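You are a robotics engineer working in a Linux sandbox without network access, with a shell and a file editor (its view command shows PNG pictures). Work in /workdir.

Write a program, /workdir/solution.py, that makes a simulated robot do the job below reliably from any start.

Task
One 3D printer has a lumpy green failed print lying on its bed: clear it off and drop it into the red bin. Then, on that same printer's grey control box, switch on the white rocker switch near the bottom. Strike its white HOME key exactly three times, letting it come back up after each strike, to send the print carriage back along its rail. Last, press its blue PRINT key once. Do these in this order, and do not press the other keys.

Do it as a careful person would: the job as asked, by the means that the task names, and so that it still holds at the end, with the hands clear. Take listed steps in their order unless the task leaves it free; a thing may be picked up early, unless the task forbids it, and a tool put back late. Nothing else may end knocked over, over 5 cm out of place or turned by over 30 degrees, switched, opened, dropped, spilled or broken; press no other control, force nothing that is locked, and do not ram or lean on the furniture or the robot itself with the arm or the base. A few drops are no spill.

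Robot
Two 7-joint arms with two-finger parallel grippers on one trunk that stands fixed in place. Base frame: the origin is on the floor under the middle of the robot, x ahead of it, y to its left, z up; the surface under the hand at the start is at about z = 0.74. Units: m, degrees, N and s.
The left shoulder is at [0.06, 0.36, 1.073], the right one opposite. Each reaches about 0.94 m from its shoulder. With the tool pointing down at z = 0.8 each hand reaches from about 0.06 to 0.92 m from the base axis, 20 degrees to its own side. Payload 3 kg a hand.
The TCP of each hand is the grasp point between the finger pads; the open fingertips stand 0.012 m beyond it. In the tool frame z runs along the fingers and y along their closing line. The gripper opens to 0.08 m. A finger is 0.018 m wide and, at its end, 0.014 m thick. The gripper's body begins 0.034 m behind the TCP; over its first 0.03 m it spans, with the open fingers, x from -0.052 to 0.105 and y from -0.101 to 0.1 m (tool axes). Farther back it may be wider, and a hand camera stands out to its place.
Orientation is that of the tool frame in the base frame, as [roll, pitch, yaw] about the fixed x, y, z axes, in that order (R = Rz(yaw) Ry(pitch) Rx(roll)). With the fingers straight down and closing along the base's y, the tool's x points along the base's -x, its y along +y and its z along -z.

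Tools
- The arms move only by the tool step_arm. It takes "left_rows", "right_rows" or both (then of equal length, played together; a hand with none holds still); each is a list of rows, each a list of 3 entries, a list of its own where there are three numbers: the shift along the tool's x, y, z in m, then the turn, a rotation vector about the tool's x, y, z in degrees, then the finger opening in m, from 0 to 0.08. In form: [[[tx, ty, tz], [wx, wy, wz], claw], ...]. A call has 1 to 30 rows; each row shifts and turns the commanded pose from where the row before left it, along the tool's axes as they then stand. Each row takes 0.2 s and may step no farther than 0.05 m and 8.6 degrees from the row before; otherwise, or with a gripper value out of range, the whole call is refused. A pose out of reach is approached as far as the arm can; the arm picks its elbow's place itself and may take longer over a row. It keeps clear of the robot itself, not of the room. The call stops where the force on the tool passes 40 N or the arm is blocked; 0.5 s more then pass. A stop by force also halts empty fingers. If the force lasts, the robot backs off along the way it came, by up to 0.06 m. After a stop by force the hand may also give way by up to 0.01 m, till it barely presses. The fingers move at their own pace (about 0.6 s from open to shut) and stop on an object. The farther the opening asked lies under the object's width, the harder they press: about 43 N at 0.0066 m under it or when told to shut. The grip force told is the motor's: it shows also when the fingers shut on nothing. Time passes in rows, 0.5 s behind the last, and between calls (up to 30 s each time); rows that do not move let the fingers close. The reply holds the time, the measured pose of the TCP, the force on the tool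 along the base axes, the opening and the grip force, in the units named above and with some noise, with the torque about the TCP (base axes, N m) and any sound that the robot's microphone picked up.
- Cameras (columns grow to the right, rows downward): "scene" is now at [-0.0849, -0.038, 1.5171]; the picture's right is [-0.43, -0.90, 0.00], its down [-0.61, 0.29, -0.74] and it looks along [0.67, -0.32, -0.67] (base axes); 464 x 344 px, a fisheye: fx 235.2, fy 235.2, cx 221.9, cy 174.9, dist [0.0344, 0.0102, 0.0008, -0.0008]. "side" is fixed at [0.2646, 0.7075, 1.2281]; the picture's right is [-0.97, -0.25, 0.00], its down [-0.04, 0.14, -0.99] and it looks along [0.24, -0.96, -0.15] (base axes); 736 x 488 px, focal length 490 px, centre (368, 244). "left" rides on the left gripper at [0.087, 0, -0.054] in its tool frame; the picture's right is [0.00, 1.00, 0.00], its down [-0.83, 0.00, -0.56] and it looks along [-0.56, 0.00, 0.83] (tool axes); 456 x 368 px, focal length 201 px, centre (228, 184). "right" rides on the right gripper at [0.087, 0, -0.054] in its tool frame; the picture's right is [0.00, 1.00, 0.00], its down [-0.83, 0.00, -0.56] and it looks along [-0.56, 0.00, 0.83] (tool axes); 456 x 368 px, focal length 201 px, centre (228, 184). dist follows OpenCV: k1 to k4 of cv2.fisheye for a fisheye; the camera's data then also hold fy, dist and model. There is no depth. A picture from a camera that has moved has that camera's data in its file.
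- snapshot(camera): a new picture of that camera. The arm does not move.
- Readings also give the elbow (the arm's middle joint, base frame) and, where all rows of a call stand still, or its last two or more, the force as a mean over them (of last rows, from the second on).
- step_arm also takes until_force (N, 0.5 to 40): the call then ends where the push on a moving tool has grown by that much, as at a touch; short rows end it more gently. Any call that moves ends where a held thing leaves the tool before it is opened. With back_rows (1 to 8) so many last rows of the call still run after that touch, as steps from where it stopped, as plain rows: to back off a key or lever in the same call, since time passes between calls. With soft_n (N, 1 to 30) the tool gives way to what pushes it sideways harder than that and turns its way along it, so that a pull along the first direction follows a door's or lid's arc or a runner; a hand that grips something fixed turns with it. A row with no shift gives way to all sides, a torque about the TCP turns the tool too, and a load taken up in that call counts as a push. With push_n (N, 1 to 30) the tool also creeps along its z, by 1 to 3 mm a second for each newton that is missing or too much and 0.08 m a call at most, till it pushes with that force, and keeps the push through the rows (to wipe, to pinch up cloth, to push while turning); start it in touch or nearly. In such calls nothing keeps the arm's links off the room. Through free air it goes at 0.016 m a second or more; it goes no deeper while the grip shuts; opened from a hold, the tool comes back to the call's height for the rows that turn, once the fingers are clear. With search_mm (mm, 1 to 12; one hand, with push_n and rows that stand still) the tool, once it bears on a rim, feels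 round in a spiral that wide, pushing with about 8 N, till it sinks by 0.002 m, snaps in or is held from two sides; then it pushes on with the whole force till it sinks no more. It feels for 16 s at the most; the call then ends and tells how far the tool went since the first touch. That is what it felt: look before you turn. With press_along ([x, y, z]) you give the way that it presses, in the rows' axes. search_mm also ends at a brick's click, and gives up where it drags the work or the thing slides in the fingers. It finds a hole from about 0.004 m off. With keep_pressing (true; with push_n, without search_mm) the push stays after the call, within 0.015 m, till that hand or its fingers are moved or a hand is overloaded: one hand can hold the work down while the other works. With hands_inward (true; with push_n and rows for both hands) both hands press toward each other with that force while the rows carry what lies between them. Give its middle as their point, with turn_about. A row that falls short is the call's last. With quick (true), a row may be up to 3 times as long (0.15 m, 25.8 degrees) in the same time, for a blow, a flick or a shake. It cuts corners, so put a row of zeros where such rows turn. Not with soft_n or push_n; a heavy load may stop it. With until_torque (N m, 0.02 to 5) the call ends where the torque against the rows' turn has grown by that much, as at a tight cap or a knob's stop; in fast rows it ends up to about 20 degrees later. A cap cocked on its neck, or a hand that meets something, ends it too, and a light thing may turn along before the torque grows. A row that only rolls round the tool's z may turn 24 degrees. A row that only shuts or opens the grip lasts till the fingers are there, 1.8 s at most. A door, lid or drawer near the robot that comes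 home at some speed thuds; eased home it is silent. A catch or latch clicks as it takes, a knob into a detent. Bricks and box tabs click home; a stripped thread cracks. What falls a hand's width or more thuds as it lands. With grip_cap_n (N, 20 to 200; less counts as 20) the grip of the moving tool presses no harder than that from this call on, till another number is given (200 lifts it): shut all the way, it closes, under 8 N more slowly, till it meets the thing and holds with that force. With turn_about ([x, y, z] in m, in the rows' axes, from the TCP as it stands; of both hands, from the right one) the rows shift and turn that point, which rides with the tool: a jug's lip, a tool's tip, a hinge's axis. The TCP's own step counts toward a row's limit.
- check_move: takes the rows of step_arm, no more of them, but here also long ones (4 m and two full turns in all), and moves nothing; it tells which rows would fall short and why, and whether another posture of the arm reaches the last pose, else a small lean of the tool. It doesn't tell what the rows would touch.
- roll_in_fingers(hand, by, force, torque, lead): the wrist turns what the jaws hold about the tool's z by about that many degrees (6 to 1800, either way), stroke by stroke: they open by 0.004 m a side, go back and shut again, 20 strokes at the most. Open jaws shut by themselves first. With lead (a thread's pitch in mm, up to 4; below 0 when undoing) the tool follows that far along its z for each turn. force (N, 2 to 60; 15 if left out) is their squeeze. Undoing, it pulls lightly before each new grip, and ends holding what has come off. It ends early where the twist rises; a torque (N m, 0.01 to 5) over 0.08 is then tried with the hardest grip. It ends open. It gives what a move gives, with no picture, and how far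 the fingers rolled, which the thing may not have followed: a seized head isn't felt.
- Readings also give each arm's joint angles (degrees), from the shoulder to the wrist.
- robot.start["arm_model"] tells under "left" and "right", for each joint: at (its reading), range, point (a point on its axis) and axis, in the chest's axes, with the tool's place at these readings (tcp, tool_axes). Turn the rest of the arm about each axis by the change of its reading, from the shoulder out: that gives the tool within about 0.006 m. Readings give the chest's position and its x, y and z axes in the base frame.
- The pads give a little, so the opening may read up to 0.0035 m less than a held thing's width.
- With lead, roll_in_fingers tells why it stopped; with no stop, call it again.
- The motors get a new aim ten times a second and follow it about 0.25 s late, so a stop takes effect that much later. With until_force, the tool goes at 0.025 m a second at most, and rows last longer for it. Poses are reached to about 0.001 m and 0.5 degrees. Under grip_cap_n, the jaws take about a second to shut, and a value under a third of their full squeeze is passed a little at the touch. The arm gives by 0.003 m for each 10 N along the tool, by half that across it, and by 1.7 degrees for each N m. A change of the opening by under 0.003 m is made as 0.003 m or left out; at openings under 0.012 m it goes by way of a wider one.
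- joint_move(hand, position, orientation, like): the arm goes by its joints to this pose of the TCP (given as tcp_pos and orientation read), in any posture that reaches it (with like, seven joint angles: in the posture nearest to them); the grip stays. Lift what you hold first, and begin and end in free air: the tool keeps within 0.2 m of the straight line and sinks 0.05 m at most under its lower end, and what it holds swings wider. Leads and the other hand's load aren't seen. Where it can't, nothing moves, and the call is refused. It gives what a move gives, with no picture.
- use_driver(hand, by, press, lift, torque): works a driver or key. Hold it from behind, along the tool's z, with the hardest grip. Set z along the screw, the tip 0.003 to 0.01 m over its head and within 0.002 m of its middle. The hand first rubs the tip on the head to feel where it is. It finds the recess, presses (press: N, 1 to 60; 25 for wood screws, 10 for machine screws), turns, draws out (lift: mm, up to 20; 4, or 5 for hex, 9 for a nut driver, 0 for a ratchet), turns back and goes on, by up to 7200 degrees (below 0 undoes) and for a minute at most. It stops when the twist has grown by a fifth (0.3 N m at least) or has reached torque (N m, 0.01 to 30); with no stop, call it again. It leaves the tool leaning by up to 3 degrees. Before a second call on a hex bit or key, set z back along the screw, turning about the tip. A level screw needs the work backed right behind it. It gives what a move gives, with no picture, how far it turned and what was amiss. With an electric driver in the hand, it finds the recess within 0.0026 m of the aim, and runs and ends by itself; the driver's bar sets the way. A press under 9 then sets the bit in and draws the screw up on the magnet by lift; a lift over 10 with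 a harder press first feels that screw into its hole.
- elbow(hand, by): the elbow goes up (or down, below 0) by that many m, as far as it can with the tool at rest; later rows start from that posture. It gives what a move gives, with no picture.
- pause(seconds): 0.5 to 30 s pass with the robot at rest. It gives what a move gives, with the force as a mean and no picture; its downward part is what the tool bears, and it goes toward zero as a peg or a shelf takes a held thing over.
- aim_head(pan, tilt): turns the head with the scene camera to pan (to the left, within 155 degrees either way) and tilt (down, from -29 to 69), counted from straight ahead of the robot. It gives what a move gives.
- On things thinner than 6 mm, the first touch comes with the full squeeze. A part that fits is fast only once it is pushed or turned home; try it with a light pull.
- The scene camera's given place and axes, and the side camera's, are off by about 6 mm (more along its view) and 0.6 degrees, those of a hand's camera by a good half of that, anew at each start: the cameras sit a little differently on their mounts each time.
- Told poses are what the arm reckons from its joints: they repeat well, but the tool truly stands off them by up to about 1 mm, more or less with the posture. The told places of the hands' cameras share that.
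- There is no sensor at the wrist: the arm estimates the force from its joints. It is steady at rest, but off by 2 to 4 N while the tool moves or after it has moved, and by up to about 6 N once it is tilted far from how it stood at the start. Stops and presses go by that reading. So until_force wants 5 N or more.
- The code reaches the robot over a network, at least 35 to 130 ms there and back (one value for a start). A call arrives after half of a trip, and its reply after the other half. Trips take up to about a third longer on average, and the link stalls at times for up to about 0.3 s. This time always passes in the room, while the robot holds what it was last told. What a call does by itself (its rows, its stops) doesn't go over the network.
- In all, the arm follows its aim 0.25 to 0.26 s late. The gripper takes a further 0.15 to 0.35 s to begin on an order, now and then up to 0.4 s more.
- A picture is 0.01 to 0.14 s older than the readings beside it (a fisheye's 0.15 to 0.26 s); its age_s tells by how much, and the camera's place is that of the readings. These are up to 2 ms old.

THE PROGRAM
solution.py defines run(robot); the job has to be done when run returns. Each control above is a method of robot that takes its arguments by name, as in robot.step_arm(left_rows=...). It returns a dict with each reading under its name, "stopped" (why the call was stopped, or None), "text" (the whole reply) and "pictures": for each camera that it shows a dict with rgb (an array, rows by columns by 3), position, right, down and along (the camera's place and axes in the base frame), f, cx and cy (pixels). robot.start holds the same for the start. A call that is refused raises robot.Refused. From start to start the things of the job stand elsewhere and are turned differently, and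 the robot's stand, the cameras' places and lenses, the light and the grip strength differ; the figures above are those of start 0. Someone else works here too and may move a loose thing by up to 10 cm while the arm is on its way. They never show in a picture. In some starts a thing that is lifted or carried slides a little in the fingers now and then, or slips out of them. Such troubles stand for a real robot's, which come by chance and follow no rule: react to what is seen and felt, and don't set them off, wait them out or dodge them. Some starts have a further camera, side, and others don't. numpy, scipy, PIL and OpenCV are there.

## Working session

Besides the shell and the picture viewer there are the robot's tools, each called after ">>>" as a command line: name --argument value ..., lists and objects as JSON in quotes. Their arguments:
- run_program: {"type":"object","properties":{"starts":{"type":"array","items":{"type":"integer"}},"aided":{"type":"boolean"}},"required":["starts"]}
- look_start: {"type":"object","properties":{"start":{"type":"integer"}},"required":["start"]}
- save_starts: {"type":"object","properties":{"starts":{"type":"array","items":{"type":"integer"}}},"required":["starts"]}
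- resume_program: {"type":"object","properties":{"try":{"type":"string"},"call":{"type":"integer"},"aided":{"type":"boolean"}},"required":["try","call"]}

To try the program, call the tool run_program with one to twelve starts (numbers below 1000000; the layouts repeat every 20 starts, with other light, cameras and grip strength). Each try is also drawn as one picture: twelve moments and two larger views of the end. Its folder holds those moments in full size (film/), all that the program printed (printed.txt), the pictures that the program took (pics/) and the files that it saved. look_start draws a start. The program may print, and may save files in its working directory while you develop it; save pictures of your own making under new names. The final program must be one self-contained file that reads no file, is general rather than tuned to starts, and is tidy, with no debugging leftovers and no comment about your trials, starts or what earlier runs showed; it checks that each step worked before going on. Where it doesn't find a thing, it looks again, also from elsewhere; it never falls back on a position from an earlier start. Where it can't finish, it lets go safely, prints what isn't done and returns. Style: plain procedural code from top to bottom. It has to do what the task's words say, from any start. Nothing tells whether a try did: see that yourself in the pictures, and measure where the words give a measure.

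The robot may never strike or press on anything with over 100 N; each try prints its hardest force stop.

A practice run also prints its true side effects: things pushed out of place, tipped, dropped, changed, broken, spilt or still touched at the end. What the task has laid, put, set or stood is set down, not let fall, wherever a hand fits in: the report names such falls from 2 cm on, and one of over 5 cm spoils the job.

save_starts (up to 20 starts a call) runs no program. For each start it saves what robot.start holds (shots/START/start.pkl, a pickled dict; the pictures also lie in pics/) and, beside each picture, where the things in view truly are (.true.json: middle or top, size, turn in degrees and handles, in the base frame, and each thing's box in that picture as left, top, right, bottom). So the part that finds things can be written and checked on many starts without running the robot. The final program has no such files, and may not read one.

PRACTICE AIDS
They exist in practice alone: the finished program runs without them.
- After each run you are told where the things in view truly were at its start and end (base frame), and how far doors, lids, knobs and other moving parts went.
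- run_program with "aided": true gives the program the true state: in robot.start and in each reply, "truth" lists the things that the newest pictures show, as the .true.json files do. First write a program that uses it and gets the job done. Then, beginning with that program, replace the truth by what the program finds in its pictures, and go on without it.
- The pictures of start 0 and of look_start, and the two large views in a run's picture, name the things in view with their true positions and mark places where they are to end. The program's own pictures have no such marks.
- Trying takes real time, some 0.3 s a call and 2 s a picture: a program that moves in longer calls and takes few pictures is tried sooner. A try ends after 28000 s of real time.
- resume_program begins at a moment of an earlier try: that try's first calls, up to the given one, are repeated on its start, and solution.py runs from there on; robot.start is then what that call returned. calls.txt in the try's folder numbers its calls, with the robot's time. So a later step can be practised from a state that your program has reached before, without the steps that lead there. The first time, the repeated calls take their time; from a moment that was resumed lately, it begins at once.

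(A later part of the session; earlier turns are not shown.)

View /workdir/start0/pics/000_scene.png

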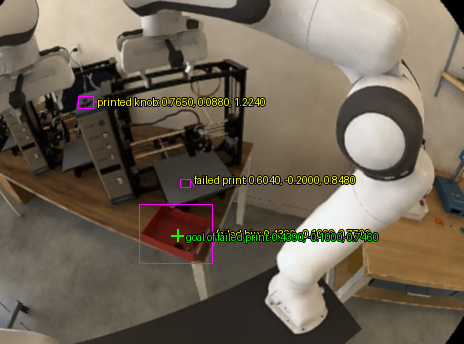

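```bash
cd /workdir && cat mo.py && cat > data.py <<'E'
import pickle,glob,numpy as np,cv2
RUNS={int(p.split('start')[-1]):p for p in sorted(glob.glob('runs/010_*')+glob.glob('runs/011_*'))}
def load(s):
    L=pickle.load(open(RUNS[s]+'/log.pkl','rb'))
    D={}
    last=None
    for tag,r in L:
        if r.get('pictures'):
            D.setdefault(tag,[]).append((r,last))
        if 'left_tcp_pos' in r: last=r
    return D
def grid(ims,n,out,scale=1):
    h=max(i.shape[0] for i in ims);w=max(i.shape[1] for i in ims)
    rows=(len(ims)+n-1)//n
    G=np.zeros((rows*h,n*w,3),np.uint8)
    for k,i in enumerate(ims):
        G[k//n*h:k//n*h+i.shape[0],k%n*w:k%n*w+i.shape[1]]=i
    if scale!=1:G=cv2.resize(G,None,fx=scale,fy=scale,interpolation=cv2.INTER_AREA if scale<1 else cv2.INTER_CUBIC)
    cv2.imwrite(out,G[...,::-1])
E
python -c "
from data import *
D=load(11)
ims=[]
for t in ['scene','A','B','C','D','E','F','G','H','I']:
    for r,_ in D[t]:
        for c,p in r['pictures'].items():
            im=np.array(p['rgb']).copy();cv2.putText(im,t,(5,20),0,0.7,(255,255,0),2);ims.append(im)
print({k:(v if k!='rgb' else (type(v),v.dtype)) for k,v in p.items()})
print({k:(v if k!='rgb' else 0) for k,v in D['scene'][0][0]['pictures']['scene'].items()})
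grid(ims,4,'v/a.png')
"
```

```text
import cv2,numpy as np,sys
out=sys.argv[1]; n=int(sys.argv[2]); sc=float(sys.argv[3]); fs=sys.argv[4:]
ims=[]
for f in fs:
    im=cv2.resize(cv2.imread(f),(int(456*sc),int(368*sc)),interpolation=cv2.INTER_CUBIC)
    cv2.putText(im,f.replace('runs/','').replace('pics/','')[:-4],(5,15),0,0.5,(0,255,255),1); ims.append(im)
while len(ims)%n: ims.append(np.zeros_like(ims[0]))
cv2.imwrite(out,np.vstack([np.hstack(ims[i:i+n]) for i in range(0,len(ims),n)]))
{'position': array([0.4133, 0.1567, 1.0338]), 'right': array([0.7086, 0.7056, 0.    ]), 'down': array([ 0.5831, -0.5855,  0.5633]), 'along': array([ 0.3974, -0.3991, -0.8263]), 'f': 201.3, 'cx': 228.0, 'cy': 184.0, 'age_s': 0.039, 'rgb': (<class 'numpy.ndarray'>, dtype('uint8'))}
{'position': array([-7.8600e-02,  2.0000e-04,  1.5129e+00]), 'right': array([ 0.0019, -1.    ,  0.    ]), 'down': array([-0.7067, -0.0014, -0.7075]), 'along': array([ 0.7075,  0.0014, -0.7067]), 'f': 235.2, 'cx': 221.9, 'cy': 174.9, 'fy': 235.2, 'dist': array([ 0.0344,  0.0102,  0.0008, -0.0008]), 'model': 'fisheye', 'age_s': 0.228, 'rgb': 0}
```

View /workdir/v/a.png

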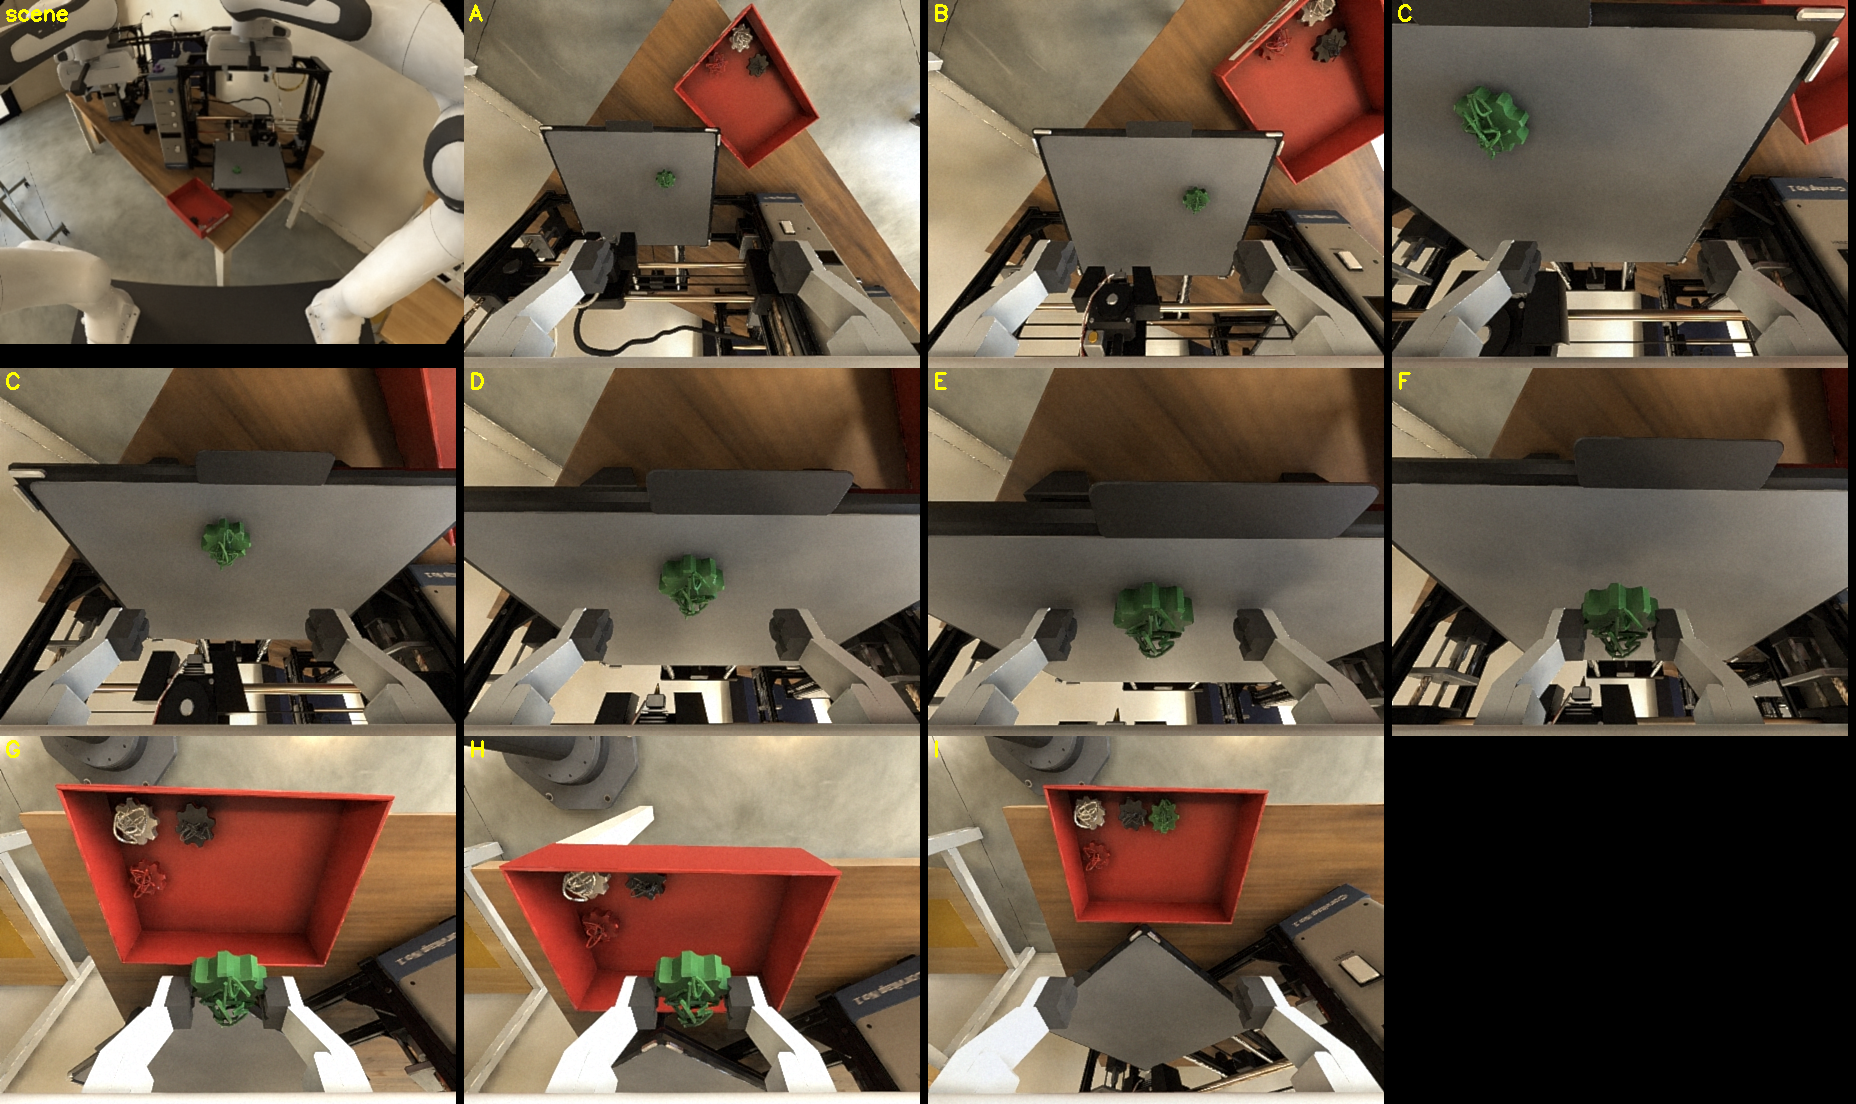

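```bash
cd /workdir && python -c "
from data import *
ims=[]
for s in (1,7,12):
  D=load(s)
  for t in ['K1','K2','K3','K4']:
    for r,_ in D[t]:
        for c,p in r['pictures'].items():
            im=np.array(p['rgb']).copy();cv2.putText(im,t+' %d'%s,(5,20),0,0.7,(255,255,0),2);ims.append(im)
grid(ims,4,'v/a.png')
"
```

```text
(no output)
```

View /workdir/v/a.png

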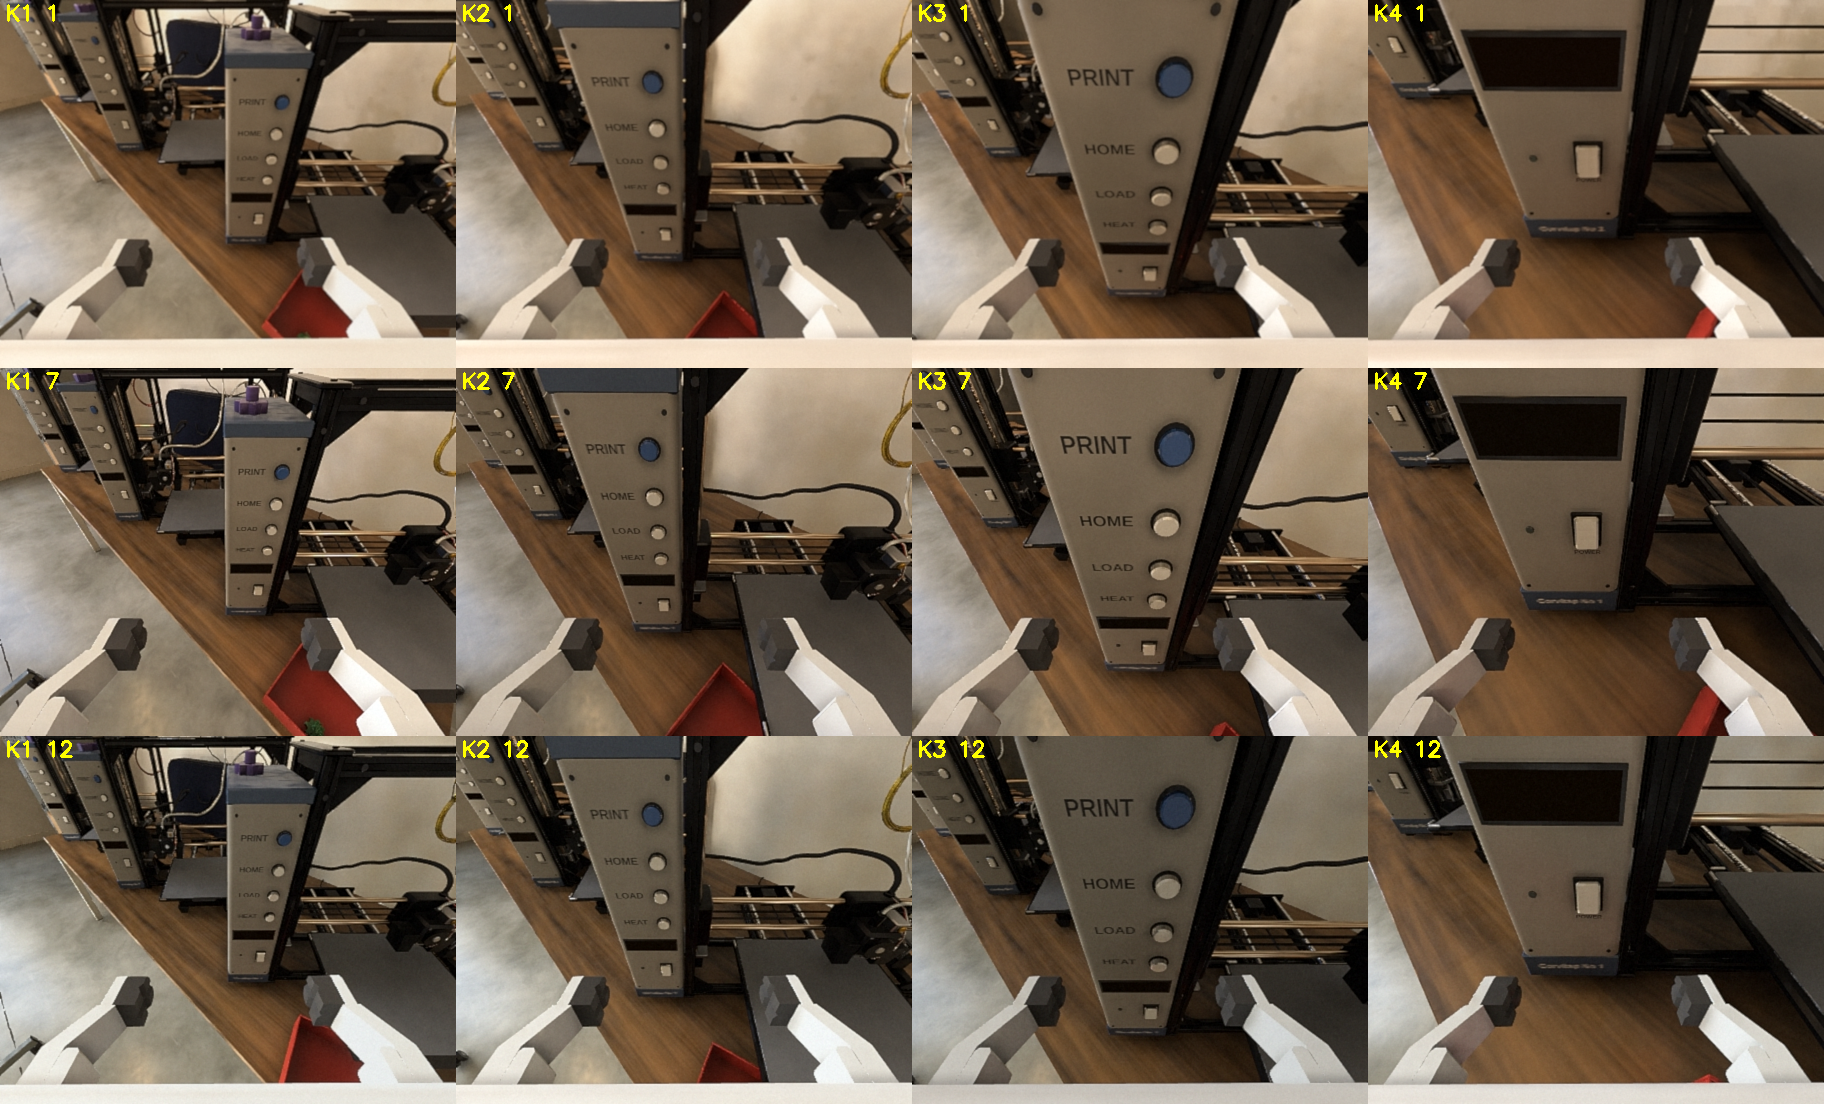

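```bash
cd /workdir && python -c "
from data import *
D=load(11)
for t in D['start'][0][0]['truth']: print(t)
print()
for t in D['K1'][0][0]['truth']:
    if 'near' in t['name'] or 'knob' in t['name']: print(t)
"; python - <<'E'
import pickle,numpy as np
for s in range(20):
    r=pickle.load(open(f'/workdir/shots/{s}/start.pkl','rb'))
    print(s,r['left_tcp_pos'],r['right_tcp_pos'],r['head pan, tilt'],list(r['pictures']),r['pictures']['right']['f'],r['pictures']['left']['f'])
E
```

```text
{'name': 'failed print', 'centre': [0.604, -0.059, 0.848], 'size': [0.036, 0.036, 0.025], 'yaw': -45.0, 'tilt': 0, 'foot_top_z': [0.836, 0.861]}
{'name': 'failed bin', 'centre': [0.474, 0.095, 0.77], 'size': [0.16, 0.22, 0.06], 'yaw': -46.0, 'tilt': 0, 'foot_top_z': [0.74, 0.8]}
{'name': 'near printer power switch', 'centre': [0.701, 0.193, 0.875], 'handles': [[0.697, 0.193, 0.866]], 'moves': 'turns', 'axis': [-0.01, -1.0, 0.0], 'pivot': [0.703, 0.193, 0.875], 'now': -7.0, 'shut_open': [-7.0, 7.0]}
{'name': 'near printer home button', 'centre': [0.703, 0.189, 1.1], 'handles': [[0.699, 0.189, 1.1]], 'moves': 'slides', 'axis': [1.0, -0.01, 0.0], 'now': -0.0, 'shut_open': [0.0, 0.003]}
{'name': 'near printer print button', 'centre': [0.703, 0.189, 1.15], 'handles': [[0.699, 0.189, 1.15]], 'moves': 'slides', 'axis': [1.0, -0.01, 0.0], 'now': -0.0, 'shut_open': [0.0, 0.003]}
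{'name': 'printed knob', 'centre': [0.758, 0.236, 1.224], 'size': [0.046, 0.047, 0.028], 'yaw': -70.0, 'tilt': 0, 'foot_top_z': [1.21, 1.238]}
{'name': 'near printer load button', 'centre': [0.703, 0.189, 1.05], 'handles': [[0.699, 0.189, 1.05]], 'moves': 'slides', 'axis': [1.0, -0.01, 0.0], 'now': -0.0, 'shut_open': [0.0, 0.003]}
{'name': 'near printer heat button', 'centre': [0.703, 0.189, 1.0], 'handles': [[0.699, 0.189, 1.0]], 'moves': 'slides', 'axis': [1.0, -0.01, 0.0], 'now': -0.0, 'shut_open': [0.0, 0.003]}
{'name': 'near printer guide tube', 'centre': [0.814, -0.226, 1.101], 'corners': [[0.926, -0.203, 1.232], [0.734, -0.166, 0.992], [0.721, -0.239, 1.003], [0.926, -0.203, 1.232]], 'top_z': 1.264}

{'name': 'near printer power switch', 'centre': [0.701, 0.193, 0.875], 'handles': [[0.697, 0.193, 0.866]], 'moves': 'turns', 'axis': [-0.01, -1.0, 0.0], 'pivot': [0.703, 0.193, 0.875], 'now': -7.0, 'shut_open': [-7.0, 7.0]}
{'name': 'near printer home button', 'centre': [0.703, 0.189, 1.1], 'handles': [[0.699, 0.189, 1.1]], 'moves': 'slides', 'axis': [1.0, -0.01, 0.0], 'now': -0.0, 'shut_open': [0.0, 0.003]}
{'name': 'near printer print button', 'centre': [0.703, 0.189, 1.15], 'handles': [[0.699, 0.189, 1.15]], 'moves': 'slides', 'axis': [1.0, -0.01, 0.0], 'now': -0.0, 'shut_open': [0.0, 0.003]}
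{'name': 'near printer load button', 'centre': [0.703, 0.189, 1.05], 'handles': [[0.699, 0.189, 1.05]], 'moves': 'slides', 'axis': [1.0, -0.01, 0.0], 'now': -0.0, 'shut_open': [0.0, 0.003]}
{'name': 'printed knob', 'centre': [0.758, 0.236, 1.224], 'size': [0.046, 0.047, 0.028], 'yaw': -70.0, 'tilt': 0, 'foot_top_z': [1.21, 1.238]}
{'name': 'near printer heat button', 'centre': [0.703, 0.189, 1.0], 'handles': [[0.699, 0.189, 1.0]], 'moves': 'slides', 'axis': [1.0, -0.01, 0.0], 'now': -0.0, 'shut_open': [0.0, 0.003]}
{'name': 'near printer guide tube', 'centre': [0.814, -0.226, 1.101], 'corners': [[0.926, -0.203, 1.232], [0.734, -0.166, 0.992], [0.721, -0.239, 1.003], [0.926, -0.203, 1.232]], 'top_z': 1.264}
{'name': 'near printer print head', 'centre': [0.754, -0.174, 0.933], 'moves': 'slides', 'axis': [-0.01, -1.0, 0.0], 'now': 0.2, 'shut_open': [0.0, 0.3]}
{'name': 'near printer gantry', 'centre': [0.778, -0.117, 0.945], 'moves': 'slides', 'axis': [0.0, 0.0, 1.0], 'now': -0.0, 'shut_open': [0.0, 0.2]}
{'name': 'near printer bed', 'centre': [0.659, -0.115, 0.825], 'moves': 'slides', 'axis': [1.0, -0.01, 0.0], 'now': -0.0, 'shut_open': [-0.01, 0.2]}
0 [0.4598, 0.1546, 1.3405] [0.459, -0.1568, 1.336] [-25.7, 42.2] ['scene', 'right', 'left', 'side'] 201.3 201.3
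1 [0.5816, 0.279, 1.3322] [0.4554, -0.168, 1.3728] [16.4, 37.0] ['scene', 'right', 'left', 'side'] 201.3 201.3
2 [0.6195, 0.3212, 1.2929] [0.4405, -0.2033, 1.3747] [4.2, 23.1] ['scene', 'right', 'left', 'side'] 201.3 201.3
3 [0.4879, 0.3309, 1.286] [0.4728, -0.1094, 1.3219] [3.3, 55.8] ['scene', 'right', 'left', 'side'] 201.3 201.3
4 [0.4498, 0.1821, 1.3828] [0.5614, -0.2602, 1.338] [-8.8, 45.8] ['scene', 'right', 'left', 'side'] 201.3 201.3
5 [0.4791, 0.3128, 1.3597] [0.4778, -0.0836, 1.316] [10.0, 40.0] ['scene', 'right', 'left', 'side'] 201.3 201.3
6 [0.4777, 0.2438, 1.389] [0.5474, -0.2321, 1.3211] [-16.0, 49.6] ['scene', 'right', 'left', 'side'] 201.3 201.3
7 [0.4812, 0.2557, 1.3423] [0.4666, -0.1319, 1.3855] [-9.5, 36.0] ['scene', 'right', 'left', 'side'] 201.3 201.3
8 [0.4865, 0.2484, 1.3317] [0.5669, -0.2614, 1.3323] [18.8, 52.4] ['scene', 'right', 'left', 'side'] 201.3 201.3
9 [0.6108, 0.3291, 1.3041] [0.4762, -0.0929, 1.3393] [13.5, 40.6] ['scene', 'right', 'left', 'side'] 201.3 201.3
10 [0.4586, 0.3218, 1.3226] [0.4706, -0.1181, 1.3722] [-15.2, 44.1] ['scene', 'right', 'left', 'side'] 201.3 201.3
11 [0.4243, 0.2954, 1.2832] [0.4803, -0.0648, 1.291] [20.2, 53.8] ['scene', 'right', 'left', 'side'] 201.3 201.3
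12 [0.416, 0.3011, 1.3574] [0.4092, -0.0319, 1.3522] [-16.5, 43.8] ['scene', 'right', 'left', 'side'] 201.3 201.3
13 [0.4791, 0.2001, 1.3643] [0.5123, -0.2002, 1.3247] [-13.2, 41.7] ['scene', 'right', 'left', 'side'] 201.3 201.3
14 [0.502, 0.3135, 1.3853] [0.4737, -0.1043, 1.2926] [4.0, 30.1] ['scene', 'right', 'left', 'side'] 201.3 201.3
15 [0.5275, 0.343, 1.294] [0.4762, -0.0929, 1.3112] [9.0, 52.7] ['scene', 'right', 'left', 'side'] 201.3 201.3
16 [0.5296, 0.3213, 1.2838] [0.467, -0.1329, 1.317] [-18.0, 34.4] ['scene', 'right', 'left', 'side'] 201.3 201.3
17 [0.4347, 0.2158, 1.37] [0.4717, -0.2049, 1.3872] [-29.0, 37.1] ['scene', 'right', 'left', 'side'] 201.3 201.3
18 [0.5561, 0.246, 1.3001] [0.5223, -0.237, 1.287] [-21.7, 32.8] ['scene', 'right', 'left', 'side'] 201.3 201.3
19 [0.4907, 0.2517, 1.3346] [0.4573, -0.163, 1.3557] [29.8, 50.9] ['scene', 'right', 'left', 'side'] 201.3 201.3
```

```bash
cd /workdir && python -c "
from data import *
ims=[]
for s in range(20):
    r=pickle.load(open(f'shots/{s}/start.pkl','rb'))
    im=np.array(r['pictures']['right']['rgb']).copy();cv2.putText(im,'%d'%s,(5,20),0,0.7,(255,255,0),2);ims.append(im)
grid(ims,5,'v/a.png',0.8)
"
```

```text
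(no output)
```

View /workdir/v/a.png

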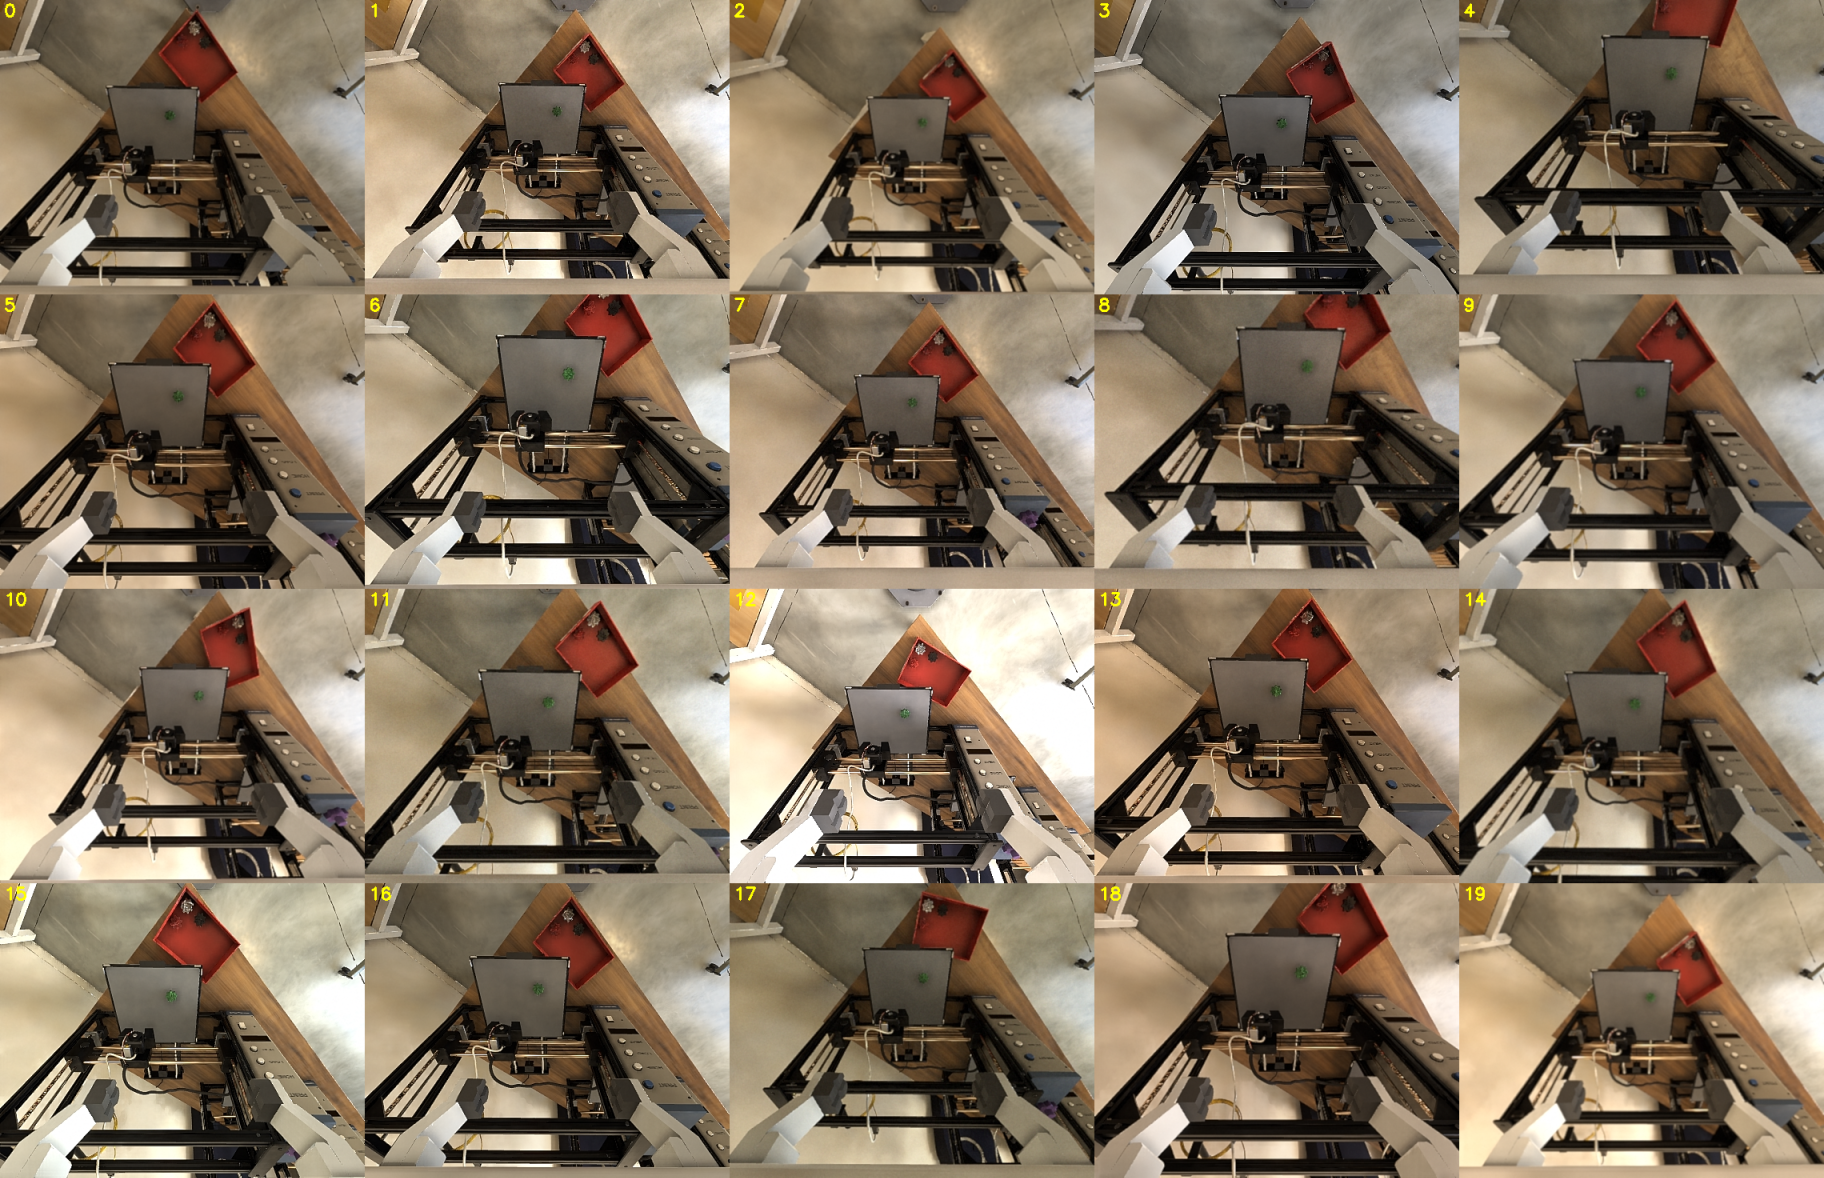

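```bash
cd /workdir && cat > vis0.py <<'E'
import numpy as np,cv2
from data import *
def axes(p): return np.array([p['right'],p['down'],p['along']],float)
def project(p,P):
    q=(np.asarray(P,float)-p['position'])@axes(p).T
    z=np.maximum(q[...,2],1e-3)
    return np.stack([p['cx']+p['f']*q[...,0]/z,p['cy']+p['f']*q[...,1]/z],-1)
def ray(p,uv):
    uv=np.asarray(uv,float)
    d=np.stack([(uv[...,0]-p['cx'])/p['f'],(uv[...,1]-p['cy'])/p['f'],np.ones(uv.shape[:-1])],-1)@axes(p)
    return d/np.linalg.norm(d,axis=-1,keepdims=True)
def tri(os,ds):
    A=sum(np.eye(3)-np.outer(d,d) for d in ds);b=sum((np.eye(3)-np.outer(d,d))@o for o,d in zip(os,ds))
    x=np.linalg.solve(A,b)
    return x,max(np.linalg.norm(np.cross(x-o,d)) for o,d in zip(os,ds))
def T(r,name):
    return [t for t in r['truth'] if t['name']==name][0]
E
python - <<'E'
from vis0 import *
np.set_printoptions(precision=1,suppress=True,linewidth=200)
for s in sorted(RUNS):
    D=load(s)
    key=np.array(T(D['K1'][0][0],'near printer print button')['handles'][0])
    os_=[];ds=[];cols=[]
    for t in ['K1','K2','K3']:
        p=D[t][0][0]['pictures']['left'];im=cv2.GaussianBlur(p['rgb'].astype(np.float32),(0,0),0.7)
        u=project(p,key)
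        m=((im[...,2]-im[...,0])/(im.sum(2)+20)>0.10).astype(np.uint8)
        n,l,st,c=cv2.connectedComponentsWithStats(m)
        i=1+np.argmin(np.linalg.norm(c[1:]-u,axis=1))
        os_.append(p['position']);ds.append(ray(p,c[i]+0.5));cols.append((np.median(im[l==i],0),st[i,4]))
    x,e=tri(os_,ds)
    print(s,(x-key)*1000,'res %.1f'%(e*1000),cols[2],cols[0][1])
E
```

```text
0 [-0.8  1.6  3.4] res 0.5 (array([ 62.4,  80.1, 108.2], dtype=float32), np.int32(1168)) 137
1 [10.2  1.3 -3.4] res 0.6 (array([54.7, 63.3, 80. ], dtype=float32), np.int32(727)) 83
2 [ 5.2  1.1 -2. ] res 0.9 (array([56.3, 71.2, 96.8], dtype=float32), np.int32(874)) 90
3 [ 4.7 -1.2  0.8] res 0.5 (array([48.8, 63. , 85.8], dtype=float32), np.int32(978)) 105
4 [10.6  6.3 -4.7] res 0.7 (array([43.2, 62.8, 89.5], dtype=float32), np.int32(913)) 131
5 [ 2.3 -2.6  4.9] res 1.1 (array([54.7, 67.5, 85.8], dtype=float32), np.int32(927)) 108
6 [ 0.9  1.7 -0.3] res 0.6 (array([51.4, 64.6, 86.7], dtype=float32), np.int32(925)) 96
7 [ 2.2  2.7 -1. ] res 1.0 (array([53.8, 65.9, 86.9], dtype=float32), np.int32(925)) 104
8 [6.6 2.4 5.3] res 0.8 (array([ 63.4,  77.2, 100.8], dtype=float32), np.int32(990)) 89
9 [ 3.8  0.4 -2.5] res 0.5 (array([44.4, 57.8, 80.3], dtype=float32), np.int32(933)) 112
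10 [5.9 0.7 3.4] res 0.5 (array([59.5, 71.8, 94.2], dtype=float32), np.int32(958)) 105
11 [-0.3  2.2  0.7] res 0.7 (array([58.8, 71.7, 90. ], dtype=float32), np.int32(888)) 94
12 [ 6.   1.7 -0.1] res 0.6 (array([43.3, 52.1, 68. ], dtype=float32), np.int32(935)) 93
13 [-0.6  0.1  0.6] res 0.5 (array([53.1, 63.5, 81.6], dtype=float32), np.int32(946)) 102
14 [ 6.7 -1.3 -6.1] res 0.2 (array([53.2, 68.6, 92.1], dtype=float32), np.int32(802)) 98
15 [8.1 0.9 0.4] res 0.3 (array([ 59. ,  76.4, 101.3], dtype=float32), np.int32(929)) 111
```

```bash
cd /workdir && python -c "
from data import *
ims=[]
for s in (0,1,2,4,8,12):
  D=load(s)
  for t,c in [('A','right'),('C','right'),('K1','left'),('K3','left')]:
    im=np.array(D[t][0][0]['pictures'][c]['rgb'])[215:350,70:390].copy();cv2.putText(im,t+' %d'%s,(5,15),0,0.5,(255,255,0),1);ims.append(im)
grid(ims,4,'v/a.png',1.45)
"; ls runs/003_start0/pics | head -60 | tr '\n' ' '
```

```text
000_left.json 000_left.png 000_right.json 000_right.png 000_scene.json 000_scene.png 000_side.json 000_side.png 002_left.json 002_left.png 005_left.json 005_left.png 007_left.json 007_left.png 009_left.json 009_left.png 012_left.json 012_left.png 015_left.json 015_left.png 018_left.json 018_left.png 019_side.json 019_side.png 021_left.json 021_left.png 044_left.json 044_left.png 045_side.json 045_side.png 
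```

View /workdir/v/a.png

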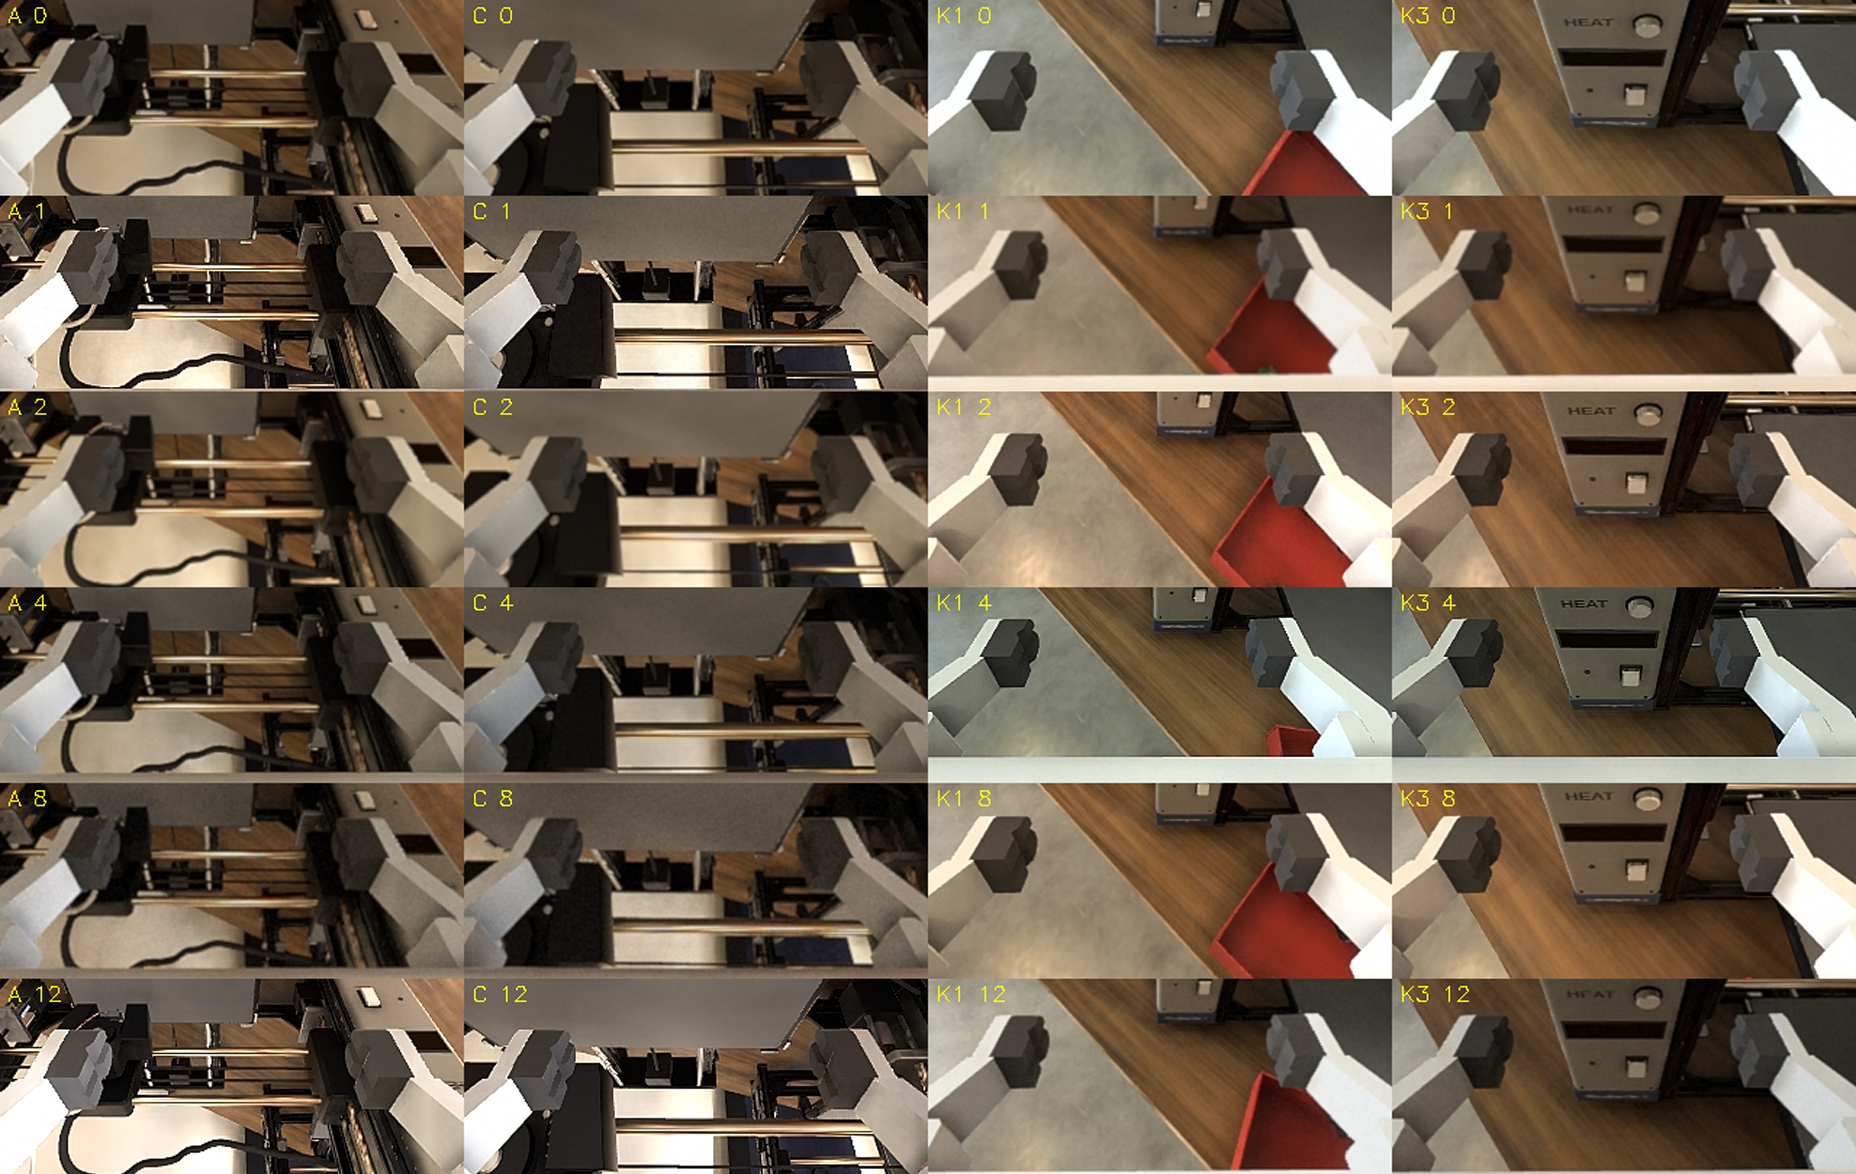

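```bash
cd /workdir && cat > cal0.py <<'E'
from vis0 import *
from scipy.ndimage import map_coordinates
np.set_printoptions(precision=2,suppress=True,linewidth=200)
CAM=dict(position=np.array([0.087,0,-0.054]),right=[0,1,0],down=[-0.8263,0,-0.5633],along=[-0.5633,0,0.8263],f=201.3,cx=228,cy=184)
D=load(4);r,last=D['K3'][0];p=r['pictures']['left']
from scipy.spatial.transform import Rotation as Rot
R=Rot.from_euler('xyz',last['left_orientation'],degrees=True).as_matrix()
print(R.T@(p['position']-last['left_tcp_pos'])*1000,axes(p)@R)
ims=[]
for s in (4,0):
    im=load(s)['K3'][0][0]['pictures']['left']['rgb']
    for x0 in (95,285):
        z=cv2.resize(im[230:300,x0:x0+80],None,fx=10,fy=10,interpolation=cv2.INTER_NEAREST)
        for P in [(0.009,0.04,0.012),(0.009,0.049,0.012),(0.009,0.049,-0.01),(-0.009,0.049,-0.01),(0.009,0.054,0.012),(0.009,0.04,-0.01),(-0.009,0.04,-0.01)]:
            for sg in (1,-1):
                u=(project(CAM,np.array(P)*[1,sg,1])-[x0,230])*10
                cv2.circle(z,tuple(int(v) for v in u),5,(255,0,0),-1)
        ims.append(z)
grid(ims,2,'v/a.png',0.9)
E
python cal0.py
```

```text
[ 86.01   0.12 -52.6 ] [[ 0.    1.   -0.  ]
 [-0.83  0.   -0.56]
 [-0.56  0.    0.83]]
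```

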